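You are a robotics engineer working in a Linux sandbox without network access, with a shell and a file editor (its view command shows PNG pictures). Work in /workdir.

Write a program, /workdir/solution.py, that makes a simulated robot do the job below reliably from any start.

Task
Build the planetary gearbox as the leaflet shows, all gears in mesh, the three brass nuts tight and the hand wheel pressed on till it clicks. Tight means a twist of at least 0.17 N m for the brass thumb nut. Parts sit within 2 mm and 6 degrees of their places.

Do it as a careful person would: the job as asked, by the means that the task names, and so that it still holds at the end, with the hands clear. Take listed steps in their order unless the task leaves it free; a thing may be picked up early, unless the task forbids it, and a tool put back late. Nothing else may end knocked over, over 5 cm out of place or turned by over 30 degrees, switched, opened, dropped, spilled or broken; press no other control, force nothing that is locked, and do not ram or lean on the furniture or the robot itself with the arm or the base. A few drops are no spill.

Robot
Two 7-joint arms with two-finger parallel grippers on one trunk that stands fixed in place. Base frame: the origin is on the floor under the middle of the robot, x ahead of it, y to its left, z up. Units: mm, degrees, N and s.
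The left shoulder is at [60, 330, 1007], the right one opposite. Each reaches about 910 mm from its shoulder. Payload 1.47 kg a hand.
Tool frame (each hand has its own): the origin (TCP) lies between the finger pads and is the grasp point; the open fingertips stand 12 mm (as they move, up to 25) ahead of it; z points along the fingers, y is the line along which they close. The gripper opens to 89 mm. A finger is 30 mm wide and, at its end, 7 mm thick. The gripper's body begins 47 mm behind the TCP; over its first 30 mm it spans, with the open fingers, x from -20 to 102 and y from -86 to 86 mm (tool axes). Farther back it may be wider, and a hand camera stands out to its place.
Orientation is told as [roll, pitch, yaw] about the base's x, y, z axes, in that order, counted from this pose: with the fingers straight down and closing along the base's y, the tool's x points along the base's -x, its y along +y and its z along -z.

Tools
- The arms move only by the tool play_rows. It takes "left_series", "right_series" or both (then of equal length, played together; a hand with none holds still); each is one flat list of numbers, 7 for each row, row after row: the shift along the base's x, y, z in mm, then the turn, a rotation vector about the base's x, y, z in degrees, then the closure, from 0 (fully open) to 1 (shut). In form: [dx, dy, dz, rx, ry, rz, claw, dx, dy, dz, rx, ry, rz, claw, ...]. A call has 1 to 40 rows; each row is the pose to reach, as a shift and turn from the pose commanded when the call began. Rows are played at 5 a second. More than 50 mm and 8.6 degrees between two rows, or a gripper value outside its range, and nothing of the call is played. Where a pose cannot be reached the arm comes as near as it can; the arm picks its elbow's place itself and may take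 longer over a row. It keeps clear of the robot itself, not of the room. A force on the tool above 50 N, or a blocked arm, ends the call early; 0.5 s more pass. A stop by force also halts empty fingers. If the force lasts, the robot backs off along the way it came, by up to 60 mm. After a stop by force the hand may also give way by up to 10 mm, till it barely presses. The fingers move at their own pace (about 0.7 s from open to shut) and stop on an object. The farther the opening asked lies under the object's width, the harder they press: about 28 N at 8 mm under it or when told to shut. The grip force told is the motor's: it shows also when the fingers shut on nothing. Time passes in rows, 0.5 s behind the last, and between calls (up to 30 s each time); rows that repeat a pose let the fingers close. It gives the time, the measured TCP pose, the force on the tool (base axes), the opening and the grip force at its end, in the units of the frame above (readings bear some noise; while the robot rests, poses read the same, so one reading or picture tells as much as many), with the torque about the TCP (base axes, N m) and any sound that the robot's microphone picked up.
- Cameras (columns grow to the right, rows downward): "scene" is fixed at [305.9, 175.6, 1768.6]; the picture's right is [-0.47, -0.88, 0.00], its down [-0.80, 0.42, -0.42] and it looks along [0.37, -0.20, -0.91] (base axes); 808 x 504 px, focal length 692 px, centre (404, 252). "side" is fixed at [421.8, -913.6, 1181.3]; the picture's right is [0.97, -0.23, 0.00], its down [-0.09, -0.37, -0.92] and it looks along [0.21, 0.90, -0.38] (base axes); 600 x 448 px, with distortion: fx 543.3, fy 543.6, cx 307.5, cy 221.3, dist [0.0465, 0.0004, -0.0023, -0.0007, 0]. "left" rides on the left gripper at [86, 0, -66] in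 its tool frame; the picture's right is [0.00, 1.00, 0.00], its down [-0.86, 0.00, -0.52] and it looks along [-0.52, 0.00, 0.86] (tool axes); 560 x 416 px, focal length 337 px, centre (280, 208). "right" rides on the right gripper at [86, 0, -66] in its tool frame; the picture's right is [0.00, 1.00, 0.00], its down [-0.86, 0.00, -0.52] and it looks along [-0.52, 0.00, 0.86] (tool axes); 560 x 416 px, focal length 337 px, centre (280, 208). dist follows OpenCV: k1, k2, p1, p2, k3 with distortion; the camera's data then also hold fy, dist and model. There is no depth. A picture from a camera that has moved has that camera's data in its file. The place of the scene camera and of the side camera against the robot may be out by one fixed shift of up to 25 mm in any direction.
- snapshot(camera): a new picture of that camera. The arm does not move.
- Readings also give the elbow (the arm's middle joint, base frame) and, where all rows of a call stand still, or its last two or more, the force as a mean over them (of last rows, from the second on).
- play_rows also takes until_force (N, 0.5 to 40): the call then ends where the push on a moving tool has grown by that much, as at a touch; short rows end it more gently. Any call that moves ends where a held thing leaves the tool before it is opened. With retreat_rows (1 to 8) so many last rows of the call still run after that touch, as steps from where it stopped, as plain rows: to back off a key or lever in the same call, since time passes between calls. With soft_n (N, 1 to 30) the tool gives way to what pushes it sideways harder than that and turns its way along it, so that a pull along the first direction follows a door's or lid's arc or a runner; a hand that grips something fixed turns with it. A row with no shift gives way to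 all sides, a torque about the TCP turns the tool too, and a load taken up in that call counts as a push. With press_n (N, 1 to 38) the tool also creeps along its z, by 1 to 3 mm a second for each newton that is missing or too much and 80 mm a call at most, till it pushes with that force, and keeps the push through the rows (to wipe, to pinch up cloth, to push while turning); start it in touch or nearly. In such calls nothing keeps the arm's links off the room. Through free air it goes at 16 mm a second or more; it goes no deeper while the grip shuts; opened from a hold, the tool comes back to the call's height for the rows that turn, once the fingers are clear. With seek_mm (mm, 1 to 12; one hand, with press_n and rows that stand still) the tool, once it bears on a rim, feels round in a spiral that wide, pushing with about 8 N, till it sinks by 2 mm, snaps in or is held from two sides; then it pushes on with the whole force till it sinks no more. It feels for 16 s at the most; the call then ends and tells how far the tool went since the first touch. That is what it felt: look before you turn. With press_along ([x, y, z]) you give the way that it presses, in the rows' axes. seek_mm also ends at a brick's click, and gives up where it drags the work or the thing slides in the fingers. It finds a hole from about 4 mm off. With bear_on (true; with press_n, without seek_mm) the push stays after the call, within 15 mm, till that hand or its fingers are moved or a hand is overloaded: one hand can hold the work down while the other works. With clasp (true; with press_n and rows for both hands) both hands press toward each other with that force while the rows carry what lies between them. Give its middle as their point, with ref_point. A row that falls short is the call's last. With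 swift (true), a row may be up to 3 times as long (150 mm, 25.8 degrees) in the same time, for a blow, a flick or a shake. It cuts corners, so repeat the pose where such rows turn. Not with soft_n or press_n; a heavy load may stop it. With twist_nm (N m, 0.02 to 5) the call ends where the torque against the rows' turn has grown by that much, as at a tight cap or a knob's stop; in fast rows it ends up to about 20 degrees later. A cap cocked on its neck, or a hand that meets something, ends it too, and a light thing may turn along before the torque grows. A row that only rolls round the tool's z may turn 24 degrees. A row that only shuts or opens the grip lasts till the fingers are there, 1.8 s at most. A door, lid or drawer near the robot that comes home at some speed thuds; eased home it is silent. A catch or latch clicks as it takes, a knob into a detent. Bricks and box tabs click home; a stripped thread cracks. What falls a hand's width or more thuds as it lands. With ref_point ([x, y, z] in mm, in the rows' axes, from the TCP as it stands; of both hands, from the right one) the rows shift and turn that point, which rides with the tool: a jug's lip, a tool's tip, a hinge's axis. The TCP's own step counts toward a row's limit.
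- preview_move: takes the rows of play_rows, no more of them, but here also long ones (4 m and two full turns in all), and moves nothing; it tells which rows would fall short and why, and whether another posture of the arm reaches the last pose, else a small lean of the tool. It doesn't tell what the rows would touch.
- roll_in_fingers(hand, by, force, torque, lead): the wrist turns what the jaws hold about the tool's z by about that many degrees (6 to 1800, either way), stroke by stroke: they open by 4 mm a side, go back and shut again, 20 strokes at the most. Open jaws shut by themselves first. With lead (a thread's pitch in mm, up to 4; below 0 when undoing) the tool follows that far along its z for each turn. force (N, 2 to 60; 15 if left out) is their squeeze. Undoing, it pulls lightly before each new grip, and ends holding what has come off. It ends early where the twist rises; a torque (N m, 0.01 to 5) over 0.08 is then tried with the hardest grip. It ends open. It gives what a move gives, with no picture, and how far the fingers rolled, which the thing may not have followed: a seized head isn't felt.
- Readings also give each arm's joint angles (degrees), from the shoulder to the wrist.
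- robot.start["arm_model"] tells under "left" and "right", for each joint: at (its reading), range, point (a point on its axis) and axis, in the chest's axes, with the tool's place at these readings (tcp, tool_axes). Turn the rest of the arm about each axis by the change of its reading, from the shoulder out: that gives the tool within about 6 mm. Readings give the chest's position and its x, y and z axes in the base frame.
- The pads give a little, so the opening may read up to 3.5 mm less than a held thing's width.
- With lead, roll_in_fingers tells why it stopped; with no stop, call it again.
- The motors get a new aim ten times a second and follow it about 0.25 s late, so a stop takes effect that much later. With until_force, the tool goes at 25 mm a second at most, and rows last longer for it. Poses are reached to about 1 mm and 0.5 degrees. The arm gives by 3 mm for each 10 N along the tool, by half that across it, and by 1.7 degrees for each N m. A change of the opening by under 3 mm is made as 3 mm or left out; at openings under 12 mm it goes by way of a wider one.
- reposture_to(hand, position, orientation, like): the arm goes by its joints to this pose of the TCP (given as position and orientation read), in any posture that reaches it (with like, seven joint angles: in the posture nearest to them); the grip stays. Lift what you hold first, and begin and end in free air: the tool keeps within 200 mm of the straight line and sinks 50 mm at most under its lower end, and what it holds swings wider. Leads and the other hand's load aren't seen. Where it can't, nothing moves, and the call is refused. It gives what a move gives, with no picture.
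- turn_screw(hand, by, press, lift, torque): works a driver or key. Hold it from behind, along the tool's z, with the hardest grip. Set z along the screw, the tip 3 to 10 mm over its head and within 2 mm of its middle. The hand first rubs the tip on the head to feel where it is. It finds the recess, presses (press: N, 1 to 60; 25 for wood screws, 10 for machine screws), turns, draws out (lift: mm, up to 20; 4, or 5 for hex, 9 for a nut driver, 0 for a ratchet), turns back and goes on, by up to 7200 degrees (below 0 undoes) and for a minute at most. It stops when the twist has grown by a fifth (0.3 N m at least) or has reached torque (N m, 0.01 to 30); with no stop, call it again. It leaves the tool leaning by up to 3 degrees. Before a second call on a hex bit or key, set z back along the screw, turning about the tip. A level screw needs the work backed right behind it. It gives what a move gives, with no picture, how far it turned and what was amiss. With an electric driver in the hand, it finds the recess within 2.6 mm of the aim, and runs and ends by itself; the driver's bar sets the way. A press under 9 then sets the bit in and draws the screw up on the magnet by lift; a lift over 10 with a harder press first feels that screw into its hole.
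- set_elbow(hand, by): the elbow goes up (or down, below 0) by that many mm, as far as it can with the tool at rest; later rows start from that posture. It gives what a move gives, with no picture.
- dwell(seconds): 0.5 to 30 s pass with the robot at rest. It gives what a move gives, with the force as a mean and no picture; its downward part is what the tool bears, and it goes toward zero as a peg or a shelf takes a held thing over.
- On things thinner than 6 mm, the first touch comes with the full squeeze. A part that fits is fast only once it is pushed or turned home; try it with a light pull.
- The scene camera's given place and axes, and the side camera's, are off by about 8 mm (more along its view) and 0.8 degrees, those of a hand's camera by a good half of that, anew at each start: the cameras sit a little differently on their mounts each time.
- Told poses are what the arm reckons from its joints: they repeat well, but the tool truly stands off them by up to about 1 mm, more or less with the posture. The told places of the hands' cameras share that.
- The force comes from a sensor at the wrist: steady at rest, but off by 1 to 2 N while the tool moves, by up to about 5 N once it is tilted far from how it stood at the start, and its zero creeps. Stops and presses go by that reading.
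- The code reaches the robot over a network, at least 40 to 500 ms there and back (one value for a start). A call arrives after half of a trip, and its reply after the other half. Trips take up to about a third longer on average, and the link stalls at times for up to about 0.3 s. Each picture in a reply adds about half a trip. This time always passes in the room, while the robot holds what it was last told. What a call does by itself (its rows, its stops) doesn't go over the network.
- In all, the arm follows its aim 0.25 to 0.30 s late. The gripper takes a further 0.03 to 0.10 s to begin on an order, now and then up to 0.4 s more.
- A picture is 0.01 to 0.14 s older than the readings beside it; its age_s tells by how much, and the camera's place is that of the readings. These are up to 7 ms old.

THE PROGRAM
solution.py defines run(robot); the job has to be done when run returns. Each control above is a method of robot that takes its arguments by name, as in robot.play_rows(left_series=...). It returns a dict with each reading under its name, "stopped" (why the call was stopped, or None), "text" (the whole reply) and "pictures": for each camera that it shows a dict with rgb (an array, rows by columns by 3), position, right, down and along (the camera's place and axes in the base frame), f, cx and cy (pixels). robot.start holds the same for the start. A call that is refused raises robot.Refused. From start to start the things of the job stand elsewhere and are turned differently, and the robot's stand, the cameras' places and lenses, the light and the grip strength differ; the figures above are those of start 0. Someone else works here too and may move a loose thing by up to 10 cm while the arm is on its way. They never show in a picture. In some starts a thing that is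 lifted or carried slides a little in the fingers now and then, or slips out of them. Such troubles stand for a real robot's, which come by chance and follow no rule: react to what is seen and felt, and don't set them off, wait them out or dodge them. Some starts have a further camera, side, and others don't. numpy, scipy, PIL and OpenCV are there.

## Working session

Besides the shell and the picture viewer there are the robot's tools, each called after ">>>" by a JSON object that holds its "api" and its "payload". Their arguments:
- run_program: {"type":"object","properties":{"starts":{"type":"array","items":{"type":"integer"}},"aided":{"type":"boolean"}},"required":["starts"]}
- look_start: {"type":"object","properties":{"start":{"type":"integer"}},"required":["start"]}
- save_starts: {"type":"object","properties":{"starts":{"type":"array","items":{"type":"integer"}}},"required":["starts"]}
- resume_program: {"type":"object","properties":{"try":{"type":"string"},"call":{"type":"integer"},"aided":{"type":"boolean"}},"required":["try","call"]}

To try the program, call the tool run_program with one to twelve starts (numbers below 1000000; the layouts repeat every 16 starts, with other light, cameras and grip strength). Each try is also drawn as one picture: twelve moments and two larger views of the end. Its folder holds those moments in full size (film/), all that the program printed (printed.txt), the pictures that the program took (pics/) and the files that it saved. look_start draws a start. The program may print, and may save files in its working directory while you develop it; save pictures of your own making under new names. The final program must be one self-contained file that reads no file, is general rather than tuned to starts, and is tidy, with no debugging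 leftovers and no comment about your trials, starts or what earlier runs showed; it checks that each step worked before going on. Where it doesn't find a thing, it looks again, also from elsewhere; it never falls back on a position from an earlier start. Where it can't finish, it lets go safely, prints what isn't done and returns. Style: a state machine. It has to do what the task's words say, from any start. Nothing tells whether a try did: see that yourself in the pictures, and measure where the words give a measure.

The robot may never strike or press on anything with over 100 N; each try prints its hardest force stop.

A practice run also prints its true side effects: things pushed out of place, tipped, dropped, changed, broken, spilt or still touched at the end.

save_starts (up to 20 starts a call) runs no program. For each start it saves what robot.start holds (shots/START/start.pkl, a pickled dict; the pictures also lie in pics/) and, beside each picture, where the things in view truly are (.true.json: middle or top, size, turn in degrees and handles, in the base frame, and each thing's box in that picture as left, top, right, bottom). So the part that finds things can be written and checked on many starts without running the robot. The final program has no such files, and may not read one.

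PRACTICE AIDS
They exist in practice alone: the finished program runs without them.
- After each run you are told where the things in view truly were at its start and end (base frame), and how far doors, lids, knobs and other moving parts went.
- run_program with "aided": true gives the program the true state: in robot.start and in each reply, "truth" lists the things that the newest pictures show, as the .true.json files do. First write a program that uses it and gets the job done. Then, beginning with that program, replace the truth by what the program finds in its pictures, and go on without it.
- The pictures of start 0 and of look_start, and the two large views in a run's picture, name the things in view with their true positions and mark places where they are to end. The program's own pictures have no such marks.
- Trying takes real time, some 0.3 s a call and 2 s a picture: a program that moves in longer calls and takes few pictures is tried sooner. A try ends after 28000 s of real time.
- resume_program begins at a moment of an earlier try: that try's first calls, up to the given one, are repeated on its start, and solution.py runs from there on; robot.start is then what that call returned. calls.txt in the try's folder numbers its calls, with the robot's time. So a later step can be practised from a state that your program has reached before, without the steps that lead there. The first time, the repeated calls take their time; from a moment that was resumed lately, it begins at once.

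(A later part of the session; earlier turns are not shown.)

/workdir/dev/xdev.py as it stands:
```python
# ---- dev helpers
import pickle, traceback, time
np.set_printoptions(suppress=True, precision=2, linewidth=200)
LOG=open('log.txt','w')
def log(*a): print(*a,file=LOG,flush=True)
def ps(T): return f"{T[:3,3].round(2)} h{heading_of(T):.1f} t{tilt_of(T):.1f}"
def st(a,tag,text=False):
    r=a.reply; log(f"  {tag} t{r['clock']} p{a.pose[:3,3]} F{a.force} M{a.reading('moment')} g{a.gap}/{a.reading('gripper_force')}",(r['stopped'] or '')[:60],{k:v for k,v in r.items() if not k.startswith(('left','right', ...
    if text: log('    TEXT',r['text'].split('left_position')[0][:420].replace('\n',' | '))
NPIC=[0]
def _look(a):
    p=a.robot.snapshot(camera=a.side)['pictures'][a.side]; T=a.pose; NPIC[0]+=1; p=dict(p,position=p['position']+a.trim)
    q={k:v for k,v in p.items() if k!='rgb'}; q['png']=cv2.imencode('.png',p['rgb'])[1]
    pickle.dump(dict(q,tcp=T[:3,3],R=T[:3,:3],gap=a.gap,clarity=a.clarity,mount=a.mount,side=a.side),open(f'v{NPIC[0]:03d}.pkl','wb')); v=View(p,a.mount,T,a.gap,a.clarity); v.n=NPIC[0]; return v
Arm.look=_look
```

>>> {"api": "run_program", "payload": {"starts": [33,34,37,38,39,40,41,42,43,46,47]}}

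```text
start 33: the program ran to its end; ended at 2172 s after 702 calls; force stops 0; side effects: none; picture: runs/022_start33/film.png
truly, at the start (base frame, mm): gearbox base middle [715.0, -120.0, 796.0], turned -90.0 degrees; large bearing middle [816.0, -182.0, 758.0], turned 16.0 degrees; output carrier middle [788.0, -255.0, 773.0], turned -65.0 degrees; middle carrier middle [660.0, -301.0, 768.0], turned 139.0 degrees; planet gear middle [527.0, 116.0, 745.0], turned 17.0 degrees; planet gear middle [769.0, 230.0, 745.0], turned -59.0 degrees; planet gear middle [701.0, 163.0, 759.0], turned -61.0 degrees; planet gear middle [617.0, 229.0, 745.0], turned -75.0 degrees; planet gear middle [626.0, 167.0, 759.0], turned -30.0 degrees; planet gear middle [604.0, 30.0, 759.0], turned -5.0 degrees; ring gear middle [783.0, 142.0, 763.0], turned -90.0 degrees; ring gear middle [796.0, 31.0, 763.0], turned 87.0 degrees; input sun gear middle [529.0, -252.0, 764.0], turned 67.0 degrees; gearbox cover middle [801.0, -468.0, 757.0], turned 30.0 degrees; small bearing middle [560.0, -76.0, 757.0], turned 135.0 degrees; shaft spacer middle [527.0, 39.0, 745.0], turned 153.0 degrees
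truly, at the end (base frame, mm): gearbox base middle [622.0, 33.0, 796.0], turned -90.0 degrees; large bearing middle [622.0, 33.0, 787.0], turned 45.0 degrees; output carrier middle [623.0, 33.0, 790.0], turned 0.0 degrees; middle carrier middle [623.0, 33.0, 811.0], turned 120.0 degrees; planet gear middle [644.0, 33.0, 802.0], turned -46.0 degrees; planet gear middle [612.0, 14.0, 820.0], turned 14.0 degrees; planet gear middle [612.0, 14.0, 802.0], turned -165.0 degrees; planet gear middle [612.0, 51.0, 820.0], turned -106.0 degrees; planet gear middle [612.0, 51.0, 802.0], turned -44.0 degrees; planet gear middle [644.0, 33.0, 820.0], turned 17.0 degrees; ring gear middle [629.0, 33.0, 818.0], turned -90.0 degrees; ring gear middle [619.0, 27.0, 799.0], turned 150.0 degrees; input sun gear middle [622.0, 33.0, 839.0], turned 89.0 degrees; gearbox cover middle [619.0, 39.0, 834.0], turned 30.0 degrees; small bearing middle [622.0, 33.0, 839.0], turned 150.0 degrees; shaft spacer middle [622.0, 33.0, 848.0], turned -90.0 degrees
move_part: the ring is no longer where it was
fit_part: the right arm did not get through
The gearbox is built.

start 34: the program ran to its end; ended at 2713 s after 822 calls; force stops 0; side effects: none; picture: runs/022_start34/film.png
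truly, at the start (base frame, mm): gearbox base middle [715.0, 30.0, 796.0], turned -90.0 degrees; large bearing middle [542.0, 176.0, 753.0], turned -52.0 degrees; output carrier middle [811.0, -193.0, 771.0], turned 100.0 degrees; middle carrier middle [625.0, -209.0, 768.0], turned -10.0 degrees; planet gear middle [610.0, 46.0, 759.0], turned 48.0 degrees; planet gear middle [785.0, 377.0, 745.0], turned 174.0 degrees; planet gear middle [655.0, 214.0, 759.0], turned -116.0 degrees; planet gear middle [583.0, 397.0, 745.0], turned -142.0 degrees; planet gear middle [528.0, 242.0, 745.0], turned 172.0 degrees; planet gear middle [604.0, 180.0, 759.0], turned -5.0 degrees; ring gear middle [783.0, 292.0, 763.0], turned -90.0 degrees; ring gear middle [783.0, 167.0, 763.0], turned -90.0 degrees; input sun gear middle [747.0, -172.0, 778.0], turned 95.0 degrees; gearbox cover middle [756.0, -313.0, 757.0], turned -177.0 degrees; small bearing middle [524.0, -78.0, 743.0], turned 177.0 degrees; shaft spacer middle [680.0, -93.0, 759.0], turned 109.0 degrees
truly, at the end (base frame, mm): gearbox base middle [632.0, 37.0, 796.0], turned -91.0 degrees; large bearing middle [632.0, 37.0, 787.0], turned -31.0 degrees; output carrier middle [633.0, 37.0, 790.0], turned 118.0 degrees; middle carrier middle [633.0, 38.0, 811.0], turned -2.0 degrees; planet gear middle [623.0, 57.0, 802.0], turned -76.0 degrees; planet gear middle [621.0, 19.0, 802.0], turned -48.0 degrees; planet gear middle [654.0, 37.0, 820.0], turned -135.0 degrees; planet gear middle [622.0, 57.0, 820.0], turned 164.0 degrees; planet gear middle [654.0, 37.0, 802.0], turned 14.0 degrees; ring gear middle [639.0, 37.0, 818.0], turned -92.0 degrees; ring gear middle [639.0, 38.0, 799.0], turned -91.0 degrees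; input sun gear middle [632.0, 38.0, 839.0], turned 118.0 degrees; gearbox cover middle [629.0, 32.0, 834.0], turned 149.0 degrees; small bearing middle [632.0, 38.0, 839.0], turned -176.0 degrees; shaft spacer middle [632.0, 38.0, 848.0], turned 138.0 degrees; brass thumb nut middle [608.0, -2.0, 840.0], turned 171.0 degrees
fetch: the planet is not in the hand
move_part: the left arm did not get through
fit_part: the left arm did not get through
The gearbox is built.

start 37: the program ran to its end; ended at 2044 s after 689 calls; force stops 0; side effects: none; picture: runs/022_start37/film.png
truly, at the start (base frame, mm): gearbox base middle [715.0, -20.0, 796.0], turned -90.0 degrees; large bearing middle [545.0, 138.0, 754.0], turned -144.0 degrees; output carrier middle [804.0, -182.0, 771.0], turned 121.0 degrees; middle carrier middle [695.0, -155.0, 768.0], turned -100.0 degrees; planet gear middle [776.0, 342.0, 745.0], turned -130.0 degrees; planet gear middle [700.0, 150.0, 759.0], turned -81.0 degrees; planet gear middle [599.0, -109.0, 759.0], turned -144.0 degrees; planet gear middle [553.0, 328.0, 745.0], turned -159.0 degrees; planet gear middle [633.0, 220.0, 759.0], turned 168.0 degrees; planet gear middle [604.0, 130.0, 759.0], turned -5.0 degrees; ring gear middle [783.0, 242.0, 763.0], turned -90.0 degrees; ring gear middle [783.0, 117.0, 763.0], turned -90.0 degrees; input sun gear middle [648.0, -394.0, 764.0], turned 106.0 degrees; gearbox cover middle [766.0, -341.0, 762.0], turned 67.0 degrees; small bearing middle [581.0, -294.0, 757.0], turned 123.0 degrees; shaft spacer middle [644.0, 170.0, 759.0], turned -62.0 degrees
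truly, at the end (base frame, mm): gearbox base middle [632.0, 21.0, 796.0], turned -92.0 degrees; large bearing middle [632.0, 21.0, 787.0], turned -147.0 degrees; output carrier middle [633.0, 21.0, 790.0], turned 118.0 degrees; middle carrier middle [632.0, 21.0, 811.0], turned -123.0 degrees; planet gear middle [621.0, 3.0, 820.0], turned -81.0 degrees; planet gear middle [654.0, 20.0, 802.0], turned -76.0 degrees; planet gear middle [621.0, 3.0, 802.0], turned -106.0 degrees; planet gear middle [654.0, 20.0, 820.0], turned -168.0 degrees; planet gear middle [622.0, 40.0, 820.0], turned 132.0 degrees; planet gear middle [622.0, 40.0, 802.0], turned -15.0 degrees; ring gear middle [638.0, 21.0, 818.0], turned -92.0 degrees; ring gear middle [639.0, 21.0, 799.0], turned -92.0 degrees; input sun gear middle [632.0, 21.0, 839.0], turned 151.0 degrees; gearbox cover middle [629.0, 15.0, 834.0], turned 148.0 degrees; small bearing middle [632.0, 21.0, 839.0], turned 147.0 degrees; shaft spacer middle [632.0, 22.0, 848.0], turned -81.0 degrees
The gearbox is built.

start 38: the program ran to its end; ended at 2474 s after 872 calls; force stops 1, the hardest at 50 N; side effects: none; picture: runs/022_start38/film.png
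truly, at the start (base frame, mm): gearbox base middle [715.0, -170.0, 796.0], turned -90.0 degrees; large bearing middle [574.0, -328.0, 758.0], turned 147.0 degrees; output carrier middle [818.0, -287.0, 771.0], turned -16.0 degrees; middle carrier middle [664.0, -308.0, 768.0], turned 85.0 degrees; planet gear middle [615.0, -111.0, 759.0], turned -34.0 degrees; planet gear middle [669.0, -13.0, 759.0], turned 158.0 degrees; planet gear middle [804.0, 176.0, 745.0], turned -110.0 degrees; planet gear middle [615.0, 196.0, 745.0], turned 29.0 degrees; planet gear middle [617.0, 161.0, 752.0], turned 173.0 degrees; planet gear middle [604.0, -20.0, 759.0], turned -5.0 degrees; ring gear middle [783.0, 92.0, 763.0], turned -90.0 degrees; ring gear middle [783.0, -33.0, 763.0], turned -90.0 degrees; input sun gear middle [528.0, -243.0, 764.0], turned 94.0 degrees; gearbox cover middle [785.0, -428.0, 761.0], turned -90.0 degrees; small bearing middle [542.0, -410.0, 751.0], turned 85.0 degrees; shaft spacer middle [629.0, -370.0, 759.0], turned -68.0 degrees
truly, at the end (base frame, mm): gearbox base middle [615.0, 19.0, 796.0], turned -92.0 degrees; large bearing middle [615.0, 20.0, 787.0], turned -155.0 degrees; output carrier middle [616.0, 20.0, 790.0], turned -2.0 degrees; middle carrier middle [615.0, 20.0, 811.0], turned 118.0 degrees; planet gear middle [604.0, 2.0, 820.0], turned -49.0 degrees; planet gear middle [606.0, 39.0, 820.0], turned -106.0 degrees; planet gear middle [604.0, 2.0, 802.0], turned 104.0 degrees; planet gear middle [605.0, 39.0, 802.0], turned 15.0 degrees; planet gear middle [637.0, 19.0, 802.0], turned -141.0 degrees; planet gear middle [637.0, 19.0, 820.0], turned -46.0 degrees; ring gear middle [622.0, 19.0, 799.0], turned -92.0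 degrees; ring gear middle [612.0, 25.0, 818.0], turned 28.0 degrees; input sun gear middle [616.0, 19.0, 839.0], turned 118.0 degrees; gearbox cover middle [622.0, 18.0, 834.0], turned -92.0 degrees; small bearing middle [616.0, 19.0, 839.0], turned 148.0 degrees; shaft spacer middle [616.0, 19.0, 848.0], turned -40.0 degrees
fit_part: the cover does not go in
move_part: the small bearing is no longer where it was
fit_part: the right arm did not get through
fit_part: the right arm did not get through
The gearbox is built.

start 39: the program ran to its end; ended at 2452 s after 829 calls; force stops 0; side effects: none; picture: runs/022_start39/film.png
truly, at the start (base frame, mm): gearbox base middle [715.0, -70.0, 796.0], turned -90.0 degrees; large bearing middle [556.0, 96.0, 758.0], turned -87.0 degrees; output carrier middle [601.0, -117.0, 771.0], turned -6.0 degrees; middle carrier middle [695.0, -205.0, 768.0], turned -100.0 degrees; planet gear middle [663.0, 186.0, 759.0], turned -159.0 degrees; planet gear middle [608.0, 20.0, 759.0], turned 165.0 degrees; planet gear middle [816.0, -72.0, 759.0], turned -68.0 degrees; planet gear middle [637.0, 267.0, 745.0], turned -36.0 degrees; planet gear middle [584.0, 219.0, 759.0], turned 132.0 degrees; planet gear middle [604.0, 80.0, 759.0], turned -5.0 degrees; ring gear middle [777.0, 272.0, 759.0], turned -150.0 degrees; ring gear middle [783.0, 67.0, 763.0], turned -90.0 degrees; input sun gear middle [614.0, -422.0, 764.0], turned -66.0 degrees; gearbox cover middle [806.0, -395.0, 760.0], turned 77.0 degrees; small bearing middle [543.0, -49.0, 751.0], turned 81.0 degrees; shaft spacer middle [760.0, -270.0, 759.0], turned 76.0 degrees
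truly, at the end (base frame, mm): gearbox base middle [617.0, -76.0, 796.0], turned -89.0 degrees; large bearing middle [617.0, -76.0, 787.0], turned -126.0 degrees; output carrier middle [618.0, -75.0, 790.0], turned 2.0 degrees; middle carrier middle [618.0, -76.0, 811.0], turned -116.0 degrees; planet gear middle [606.0, -58.0, 820.0], turned -172.0 degrees; planet gear middle [608.0, -94.0, 802.0], turned 162.0 degrees; planet gear middle [606.0, -57.0, 802.0], turned -104.0 degrees; planet gear middle [640.0, -74.0, 820.0], turned -112.0 degrees; planet gear middle [608.0, -95.0, 820.0], turned 41.0 degrees; planet gear middle [639.0, -75.0, 802.0], turned -45.0 degrees; ring gear middle [614.0, -70.0, 818.0], turned 31.0 degrees; ring gear middle [624.0, -75.0, 799.0], turned -89.0 degrees; input sun gear middle [617.0, -76.0, 839.0], turned -17.0 degrees; gearbox cover middle [614.0, -82.0, 834.0], turned 151.0 degrees; small bearing middle [617.0, -76.0, 839.0], turned 43.0 degrees; shaft spacer middle [617.0, -76.0, 848.0], turned 105.0 degrees
fit_part: the ring does not show in the hand as it should
fetch: the nut is no longer where it was
fit_part: the right arm did not get through
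The gearbox is built.

start 40: the program ran to its end; ended at 2227 s after 777 calls; force stops 0; side effects: none; picture: runs/022_start40/film.png
truly, at the start (base frame, mm): gearbox base middle [715.0, -70.0, 796.0], turned -90.0 degrees; large bearing middle [527.0, 157.0, 744.0], turned 13.0 degrees; output carrier middle [678.0, -198.0, 771.0], turned 93.0 degrees; middle carrier middle [752.0, -286.0, 768.0], turned -91.0 degrees; planet gear middle [819.0, -49.0, 759.0], turned -85.0 degrees; planet gear middle [764.0, 167.0, 759.0], turned -81.0 degrees; planet gear middle [616.0, -27.0, 759.0], turned -175.0 degrees; planet gear middle [574.0, 298.0, 745.0], turned 126.0 degrees; planet gear middle [541.0, 224.0, 752.0], turned -51.0 degrees; planet gear middle [604.0, 80.0, 759.0], turned -5.0 degrees; ring gear middle [750.0, 291.0, 757.0], turned -9.0 degrees; ring gear middle [783.0, 67.0, 763.0], turned -90.0 degrees; input sun gear middle [619.0, -105.0, 778.0], turned -15.0 degrees; gearbox cover middle [760.0, -407.0, 758.0], turned -25.0 degrees; small bearing middle [541.0, -103.0, 750.0], turned 48.0 degrees; shaft spacer middle [588.0, 135.0, 759.0], turned 64.0 degrees
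truly, at the end (base frame, mm): gearbox base middle [623.0, -16.0, 796.0], turned -90.0 degrees; large bearing middle [622.0, -16.0, 787.0], turned -27.0 degrees; output carrier middle [623.0, -16.0, 790.0], turned 119.0 degrees; middle carrier middle [623.0, -16.0, 811.0], turned -120.0 degrees; planet gear middle [644.0, -16.0, 802.0], turned -74.0 degrees; planet gear middle [612.0, 2.0, 820.0], turned -135.0 degrees; planet gear middle [612.0, -35.0, 802.0], turned 135.0 degrees; planet gear middle [612.0, -35.0, 820.0], turned 15.0 degrees; planet gear middle [644.0, -16.0, 820.0], turned -45.0 degrees; planet gear middle [612.0, 2.0, 802.0], turned 135.0 degrees; ring gear middle [619.0, -10.0, 818.0], turned 30.0 degrees; ring gear middle [629.0, -16.0, 799.0], turned -90.0 degrees; input sun gear middle [622.0, -16.0, 839.0], turned 0.0 degrees; gearbox cover middle [619.0, -10.0, 834.0], turned 30.0 degrees; small bearing middle [622.0, -16.0, 839.0], turned 60.0 degrees; shaft spacer middle [622.0, -16.0, 848.0], turned 26.0 degrees
fit_part: the right arm did not get through
fit_part: the left arm did not get through
fit_part: the right arm did not get through
fit_part: the right arm did not get through
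The gearbox is built.

start 41: the program ran to its end; ended at 2412 s after 771 calls; force stops 1, the hardest at 50 N; side effects: none; picture: runs/022_start41/film.png
truly, at the start (base frame, mm): gearbox base middle [698.0, 45.0, 796.0], turned -90.0 degrees; large bearing middle [569.0, 9.0, 758.0], turned -164.0 degrees; output carrier middle [772.0, -90.0, 773.0], turned -65.0 degrees; middle carrier middle [554.0, -260.0, 768.0], turned 177.0 degrees; planet gear middle [715.0, 328.0, 759.0], turned -80.0 degrees; planet gear middle [537.0, 189.0, 759.0], turned 57.0 degrees; planet gear middle [677.0, 218.0, 759.0], turned 131.0 degrees; planet gear middle [560.0, 322.0, 759.0], turned -114.0 degrees; planet gear middle [621.0, 293.0, 759.0], turned 73.0 degrees; planet gear middle [587.0, 194.0, 759.0], turned -5.0 degrees; ring gear middle [809.0, 378.0, 760.0], turned 144.0 degrees; ring gear middle [765.0, 182.0, 763.0], turned -90.0 degrees; input sun gear middle [717.0, -188.0, 778.0], turned -108.0 degrees; gearbox cover middle [766.0, -277.0, 761.0], turned -5.0 degrees; small bearing middle [530.0, -38.0, 751.0], turned 90.0 degrees; shaft spacer middle [802.0, 41.0, 759.0], turned -56.0 degrees
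truly, at the end (base frame, mm): gearbox base middle [600.0, 57.0, 796.0], turned -91.0 degrees; large bearing middle [600.0, 57.0, 787.0], turned -134.0 degrees; output carrier middle [600.0, 57.0, 790.0], turned -2.0 degrees; middle carrier middle [600.0, 57.0, 811.0], turned -125.0 degrees; planet gear middle [588.0, 40.0, 820.0], turned -10.0 degrees; planet gear middle [621.0, 56.0, 802.0], turned 74.0 degrees; planet gear middle [588.0, 39.0, 802.0], turned -164.0 degrees; planet gear middle [622.0, 55.0, 820.0], turned -98.0 degrees; planet gear middle [591.0, 77.0, 820.0], turned 52.0 degrees; planet gear middle [590.0, 76.0, 802.0], turned -14.0 degrees; ring gear middle [596.0, 52.0, 818.0], turned 149.0 degrees; ring gear middle [606.0, 57.0, 799.0], turned -91.0 degrees; input sun gear middle [601.0, 57.0, 839.0], turned -108.0 degrees; gearbox cover middle [607.0, 57.0, 834.0], turned -92.0 degrees; small bearing middle [601.0, 57.0, 839.0], turned 41.0 degrees; shaft spacer middle [601.0, 57.0, 848.0], turned -77.0 degrees
move_part: the hand met something on its way to the small bearing
fit_part: the small bearing does not go in
The gearbox is built.

start 42: the program ran to its end; ended at 2523 s after 804 calls; force stops 0; side effects: none; picture: runs/022_start42/film.png
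truly, at the start (base frame, mm): gearbox base middle [715.0, 30.0, 796.0], turned -90.0 degrees; large bearing middle [529.0, 120.0, 744.0], turned -115.0 degrees; output carrier middle [812.0, -80.0, 771.0], turned -93.0 degrees; middle carrier middle [718.0, -121.0, 768.0], turned 73.0 degrees; planet gear middle [551.0, 229.0, 759.0], turned -150.0 degrees; planet gear middle [668.0, 248.0, 759.0], turned -73.0 degrees; planet gear middle [668.0, 186.0, 759.0], turned -56.0 degrees; planet gear middle [593.0, 383.0, 745.0], turned 166.0 degrees; planet gear middle [619.0, 329.0, 759.0], turned -58.0 degrees; planet gear middle [604.0, 180.0, 759.0], turned -5.0 degrees; ring gear middle [749.0, 345.0, 763.0], turned -38.0 degrees; ring gear middle [783.0, 167.0, 763.0], turned -90.0 degrees; input sun gear middle [625.0, 91.0, 778.0], turned -128.0 degrees; gearbox cover middle [771.0, -229.0, 761.0], turned -99.0 degrees; small bearing middle [539.0, -21.0, 743.0], turned 96.0 degrees; shaft spacer middle [646.0, -242.0, 759.0], turned -93.0 degrees
truly, at the end (base frame, mm): gearbox base middle [617.0, 16.0, 796.0], turned -90.0 degrees; large bearing middle [617.0, 17.0, 787.0], turned -120.0 degrees; output carrier middle [617.0, 17.0, 790.0], turned 0.0 degrees; middle carrier middle [617.0, 17.0, 811.0], turned 119.0 degrees; planet gear middle [606.0, -1.0, 802.0], turned 106.0 degrees; planet gear middle [606.0, 36.0, 820.0], turned -104.0 degrees; planet gear middle [639.0, 17.0, 802.0], turned -79.0 degrees; planet gear middle [606.0, -2.0, 820.0], turned 48.0 degrees; planet gear middle [639.0, 16.0, 820.0], turned -43.0 degrees; planet gear middle [606.0, 35.0, 802.0], turned -12.0 degrees; ring gear middle [623.0, 17.0, 818.0], turned -90.0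 degrees; ring gear middle [623.0, 16.0, 799.0], turned -90.0 degrees; input sun gear middle [616.0, 16.0, 839.0], turned -154.0 degrees; gearbox cover middle [623.0, 16.0, 834.0], turned -90.0 degrees; small bearing middle [616.0, 16.0, 839.0], turned 120.0 degrees; shaft spacer middle [616.0, 16.0, 848.0], turned -95.0 degrees
The gearbox is built.

start 43: the program ran to its end; ended at 2126 s after 666 calls; force stops 0; side effects: none; picture: runs/022_start43/film.png
truly, at the start (base frame, mm): gearbox base middle [715.0, -70.0, 796.0], turned -90.0 degrees; large bearing middle [552.0, 109.0, 758.0], turned 40.0 degrees; output carrier middle [683.0, -274.0, 771.0], turned -69.0 degrees; middle carrier middle [592.0, -16.0, 768.0], turned -44.0 degrees; planet gear middle [706.0, 163.0, 759.0], turned 11.0 degrees; planet gear middle [823.0, -19.0, 759.0], turned -112.0 degrees; planet gear middle [631.0, -204.0, 759.0], turned -97.0 degrees; planet gear middle [554.0, 287.0, 745.0], turned -136.0 degrees; planet gear middle [624.0, 290.0, 745.0], turned 92.0 degrees; planet gear middle [604.0, 80.0, 759.0], turned -5.0 degrees; ring gear middle [795.0, 268.0, 760.0], turned -153.0 degrees; ring gear middle [783.0, 67.0, 763.0], turned -90.0 degrees; input sun gear middle [614.0, -412.0, 764.0], turned 2.0 degrees; gearbox cover middle [800.0, -378.0, 761.0], turned -85.0 degrees; small bearing middle [541.0, -147.0, 750.0], turned 55.0 degrees; shaft spacer middle [522.0, 169.0, 745.0], turned 58.0 degrees
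truly, at the end (base frame, mm): gearbox base middle [618.0, -35.0, 796.0], turned -90.0 degrees; large bearing middle [618.0, -35.0, 787.0], turned 10.0 degrees; output carrier middle [618.0, -34.0, 790.0], turned 0.0 degrees; middle carrier middle [618.0, -35.0, 811.0], turned 1.0 degrees; planet gear middle [607.0, -16.0, 820.0], turned -18.0 degrees; planet gear middle [639.0, -34.0, 802.0], turned -104.0 degrees; planet gear middle [608.0, -53.0, 802.0], turned -46.0 degrees; planet gear middle [607.0, -54.0, 820.0], turned 105.0 degrees; planet gear middle [640.0, -35.0, 820.0], turned 103.0 degrees; planet gear middle [607.0, -16.0, 802.0], turned -16.0 degrees; ring gear middle [615.0, -41.0, 818.0], turned 150.0 degrees; ring gear middle [625.0, -35.0, 799.0], turned -90.0 degrees; input sun gear middle [617.0, -35.0, 839.0], turned 33.0 degrees; gearbox cover middle [624.0, -35.0, 834.0], turned -90.0 degrees; small bearing middle [617.0, -35.0, 839.0], turned 1.0 degrees; shaft spacer middle [617.0, -35.0, 848.0], turned 59.0 degrees
The gearbox is built.

start 46: the program ran to its end; ended at 2339 s after 768 calls; force stops 0; side effects: gb wheel on the floor; picture: runs/022_start46/film.png
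truly, at the start (base frame, mm): gearbox base middle [702.0, -67.0, 796.0], turned -89.0 degrees; large bearing middle [637.0, 135.0, 758.0], turned 101.0 degrees; output carrier middle [777.0, -201.0, 773.0], turned -64.0 degrees; middle carrier middle [653.0, -193.0, 768.0], turned 75.0 degrees; planet gear middle [683.0, 204.0, 759.0], turned 103.0 degrees; planet gear middle [518.0, -98.0, 745.0], turned 104.0 degrees; planet gear middle [526.0, 25.0, 752.0], turned -54.0 degrees; planet gear middle [554.0, 230.0, 759.0], turned 160.0 degrees; planet gear middle [583.0, 296.0, 745.0], turned -162.0 degrees; planet gear middle [588.0, 81.0, 759.0], turned -4.0 degrees; ring gear middle [843.0, 237.0, 760.0], turned 57.0 degrees; ring gear middle [767.0, 71.0, 763.0], turned -89.0 degrees; input sun gear middle [860.0, -319.0, 764.0], turned 122.0 degrees; gearbox cover middle [762.0, -387.0, 761.0], turned -67.0 degrees; small bearing middle [522.0, 98.0, 743.0], turned -13.0 degrees; shaft spacer middle [660.0, 82.0, 759.0], turned -73.0 degrees
truly, at the end (base frame, mm): gearbox base middle [621.0, -51.0, 796.0], turned -89.0 degrees; large bearing middle [621.0, -50.0, 787.0], turned 61.0 degrees; output carrier middle [620.0, -50.0, 790.0], turned 1.0 degrees; middle carrier middle [621.0, -50.0, 811.0], turned 121.0 degrees; planet gear middle [610.0, -32.0, 820.0], turned 77.0 degrees; planet gear middle [610.0, -32.0, 802.0], turned -105.0 degrees; planet gear middle [642.0, -50.0, 802.0], turned -46.0 degrees; planet gear middle [611.0, -70.0, 820.0], turned 77.0 degrees; planet gear middle [643.0, -50.0, 820.0], turned 136.0 degrees; planet gear middle [610.0, -69.0, 802.0], turned 17.0 degrees; ring gear middle [618.0, -45.0, 818.0], turned 31.0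 degrees; ring gear middle [628.0, -51.0, 799.0], turned -89.0 degrees; input sun gear middle [622.0, -51.0, 839.0], turned -179.0 degrees; gearbox cover middle [618.0, -45.0, 834.0], turned 31.0 degrees; small bearing middle [622.0, -51.0, 839.0], turned 18.0 degrees; shaft spacer middle [621.0, -51.0, 848.0], turned -27.0 degrees
fit_part: the planet does not go in
Not done: the hand wheel is not fitted

start 47: the program ran to its end; ended at 2386 s after 734 calls; force stops 0; side effects: none; picture: runs/022_start47/film.png
truly, at the start (base frame, mm): gearbox base middle [715.0, -170.0, 796.0], turned -90.0 degrees; large bearing middle [539.0, -161.0, 752.0], turned 103.0 degrees; output carrier middle [726.0, -276.0, 771.0], turned -4.0 degrees; middle carrier middle [564.0, -271.0, 768.0], turned 100.0 degrees; planet gear middle [687.0, 81.0, 759.0], turned 128.0 degrees; planet gear middle [776.0, 190.0, 745.0], turned 3.0 degrees; planet gear middle [702.0, 18.0, 759.0], turned 43.0 degrees; planet gear middle [594.0, 134.0, 759.0], turned -154.0 degrees; planet gear middle [637.0, 173.0, 745.0], turned 4.0 degrees; planet gear middle [604.0, -20.0, 759.0], turned -5.0 degrees; ring gear middle [783.0, 92.0, 763.0], turned -90.0 degrees; ring gear middle [783.0, -33.0, 763.0], turned -90.0 degrees; input sun gear middle [666.0, -447.0, 778.0], turned -42.0 degrees; gearbox cover middle [794.0, -486.0, 761.0], turned -148.0 degrees; small bearing middle [538.0, -97.0, 743.0], turned -6.0 degrees; shaft spacer middle [799.0, -129.0, 759.0], turned 157.0 degrees
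truly, at the end (base frame, mm): gearbox base middle [640.0, -120.0, 796.0], turned -88.0 degrees; large bearing middle [640.0, -120.0, 787.0], turned 113.0 degrees; output carrier middle [640.0, -119.0, 790.0], turned 1.0 degrees; middle carrier middle [641.0, -120.0, 811.0], turned 122.0 degrees; planet gear middle [629.0, -101.0, 802.0], turned 78.0 degrees; planet gear middle [662.0, -119.0, 820.0], turned 16.0 degrees; planet gear middle [662.0, -119.0, 802.0], turned -43.0 degrees; planet gear middle [631.0, -139.0, 820.0], turned -160.0 degrees; planet gear middle [629.0, -102.0, 820.0], turned 18.0 degrees; planet gear middle [631.0, -138.0, 802.0], turned -45.0 degrees; ring gear middle [647.0, -120.0, 818.0], turned -88.0 degrees; ring gear middle [637.0, -114.0, 799.0], turned 32.0 degrees; input sun gear middle [640.0, -120.0, 839.0], turned 0.0 degrees; gearbox cover middle [647.0, -120.0, 834.0], turned -88.0 degrees; small bearing middle [640.0, -120.0, 839.0], turned -155.0 degrees; shaft spacer middle [640.0, -120.0, 848.0], turned 163.0 degrees
fit_part: the left arm did not get through
fit_part: the right arm did not get through
The gearbox is built.
```

```bash
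cd /workdir; ls runs | tail -30; wc -l dev/src/*; tail -5 /tmp/mem.log
```

```text
014_start13
014_start14
014_start15
014_start2
014_start5
014_start6
014_start8
014_start9
015_start8
016_start0
017_start0
018_start0
019_start0
019_start10
019_start12
019_start13
019_start3
020_start3
021_start36
022_start33
022_start34
022_start37
022_start38
022_start39
022_start40
022_start41
022_start42
022_start43
022_start46
022_start47
12 parallel starts at 419MB each were cut off (4GB box); now 226MB. run 021_start36 clean success.
   105 dev/src/10_geom.py
   313 dev/src/20_models.py
   205 dev/src/30_vision.py
   167 dev/src/40_arm.py
   189 dev/src/50_bench.py
   179 dev/src/55_grasp.py
   454 dev/src/60_finding.py
   195 dev/src/70_setup.py
   152 dev/src/75_gearbox.py
   390 dev/src/80_skills.py
   244 dev/src/90_job.py
  2593 total
08:01:28 739 0.04
08:02:28 560 0.01
08:03:28 551 0.00
08:04:28 346 0.00
08:05:28 416 0.62
```

```bash
cd /workdir; cat dev/lg dev/mk.sh; ls runs/022_start46 | head -30; wc runs/022_start46/log.txt; cat runs/022_start46/printed.txt | tail -30
```

```text
#!/bin/sh
# lg run from to : compact log between CHECK numbers
awk -v a="${2:-0}" -v b="${3:-99999}" '/^CHECK/{n=$2} n>=a&&n<=b' /workdir/runs/$1/log.txt | grep -v -E "${X:-^  box|settled|^       |^  held|^  grip}" | sed -e 's/stopped in row [0-9]* ([a-z]* hand): the force on the tool change.*/touch/' -e 's/  */ /g' -e 's/\[ /[/g' -e 's/ \]/]/g' | cut -c1-${W:-170}
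#!/bin/sh
# mk.sh [-r runs/NNN_startS/cXXXX.pkl] expfiles : build a dev solution.py
cd /workdir/dev; R=""
if [ "$1" = "-r" ]; then python3 - "$2" > /tmp/resume.py <<'P'
import sys,pickle,base64,zlib,numpy as np
S=pickle.load(open('/workdir/runs/'+sys.argv[1],'rb')); s=pickle.load(open('/workdir/shots/0/start.pkl','rb'))
S['pictures']={c:dict(s['pictures'][c],rgb=np.zeros((8,8,3),np.uint8)) for c in ('left','right')}; S['arm_model']=s['arm_model']; S['chest']=s['chest position']
print("import pickle,zlib,base64\nRESUME=pickle.loads(zlib.decompress(base64.b64decode(%r)))"%base64.b64encode(zlib.compress(pickle.dumps(S))))
print('resume at',S['n'],S['tag'],file=sys.stderr)
P
R=/tmp/resume.py; shift; shift; fi
cat src/*.py xdev.py xrun.py $R "$@" > ../solution.py; python3 -c "compile(open('/workdir/solution.py').read(),'s','exec')"
c0048.pkl
c0072.pkl
c0076.pkl
c0082.pkl
c0090.pkl
c0094.pkl
c0099.pkl
c0105.pkl
c0138.pkl
c0142.pkl
c0146.pkl
c0154.pkl
c0164.pkl
c0168.pkl
c0172.pkl
c0179.pkl
c0190.pkl
c0194.pkl
c0200.pkl
c0207.pkl
c0215.pkl
c0219.pkl
c0224.pkl
c0230.pkl
c0238.pkl
c0242.pkl
c0248.pkl
c0254.pkl
c0265.pkl
c0269.pkl
  505  4399 26496 runs/022_start46/log.txt
fit_part: the planet does not go in
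Not done: the hand wheel is not fitted
```

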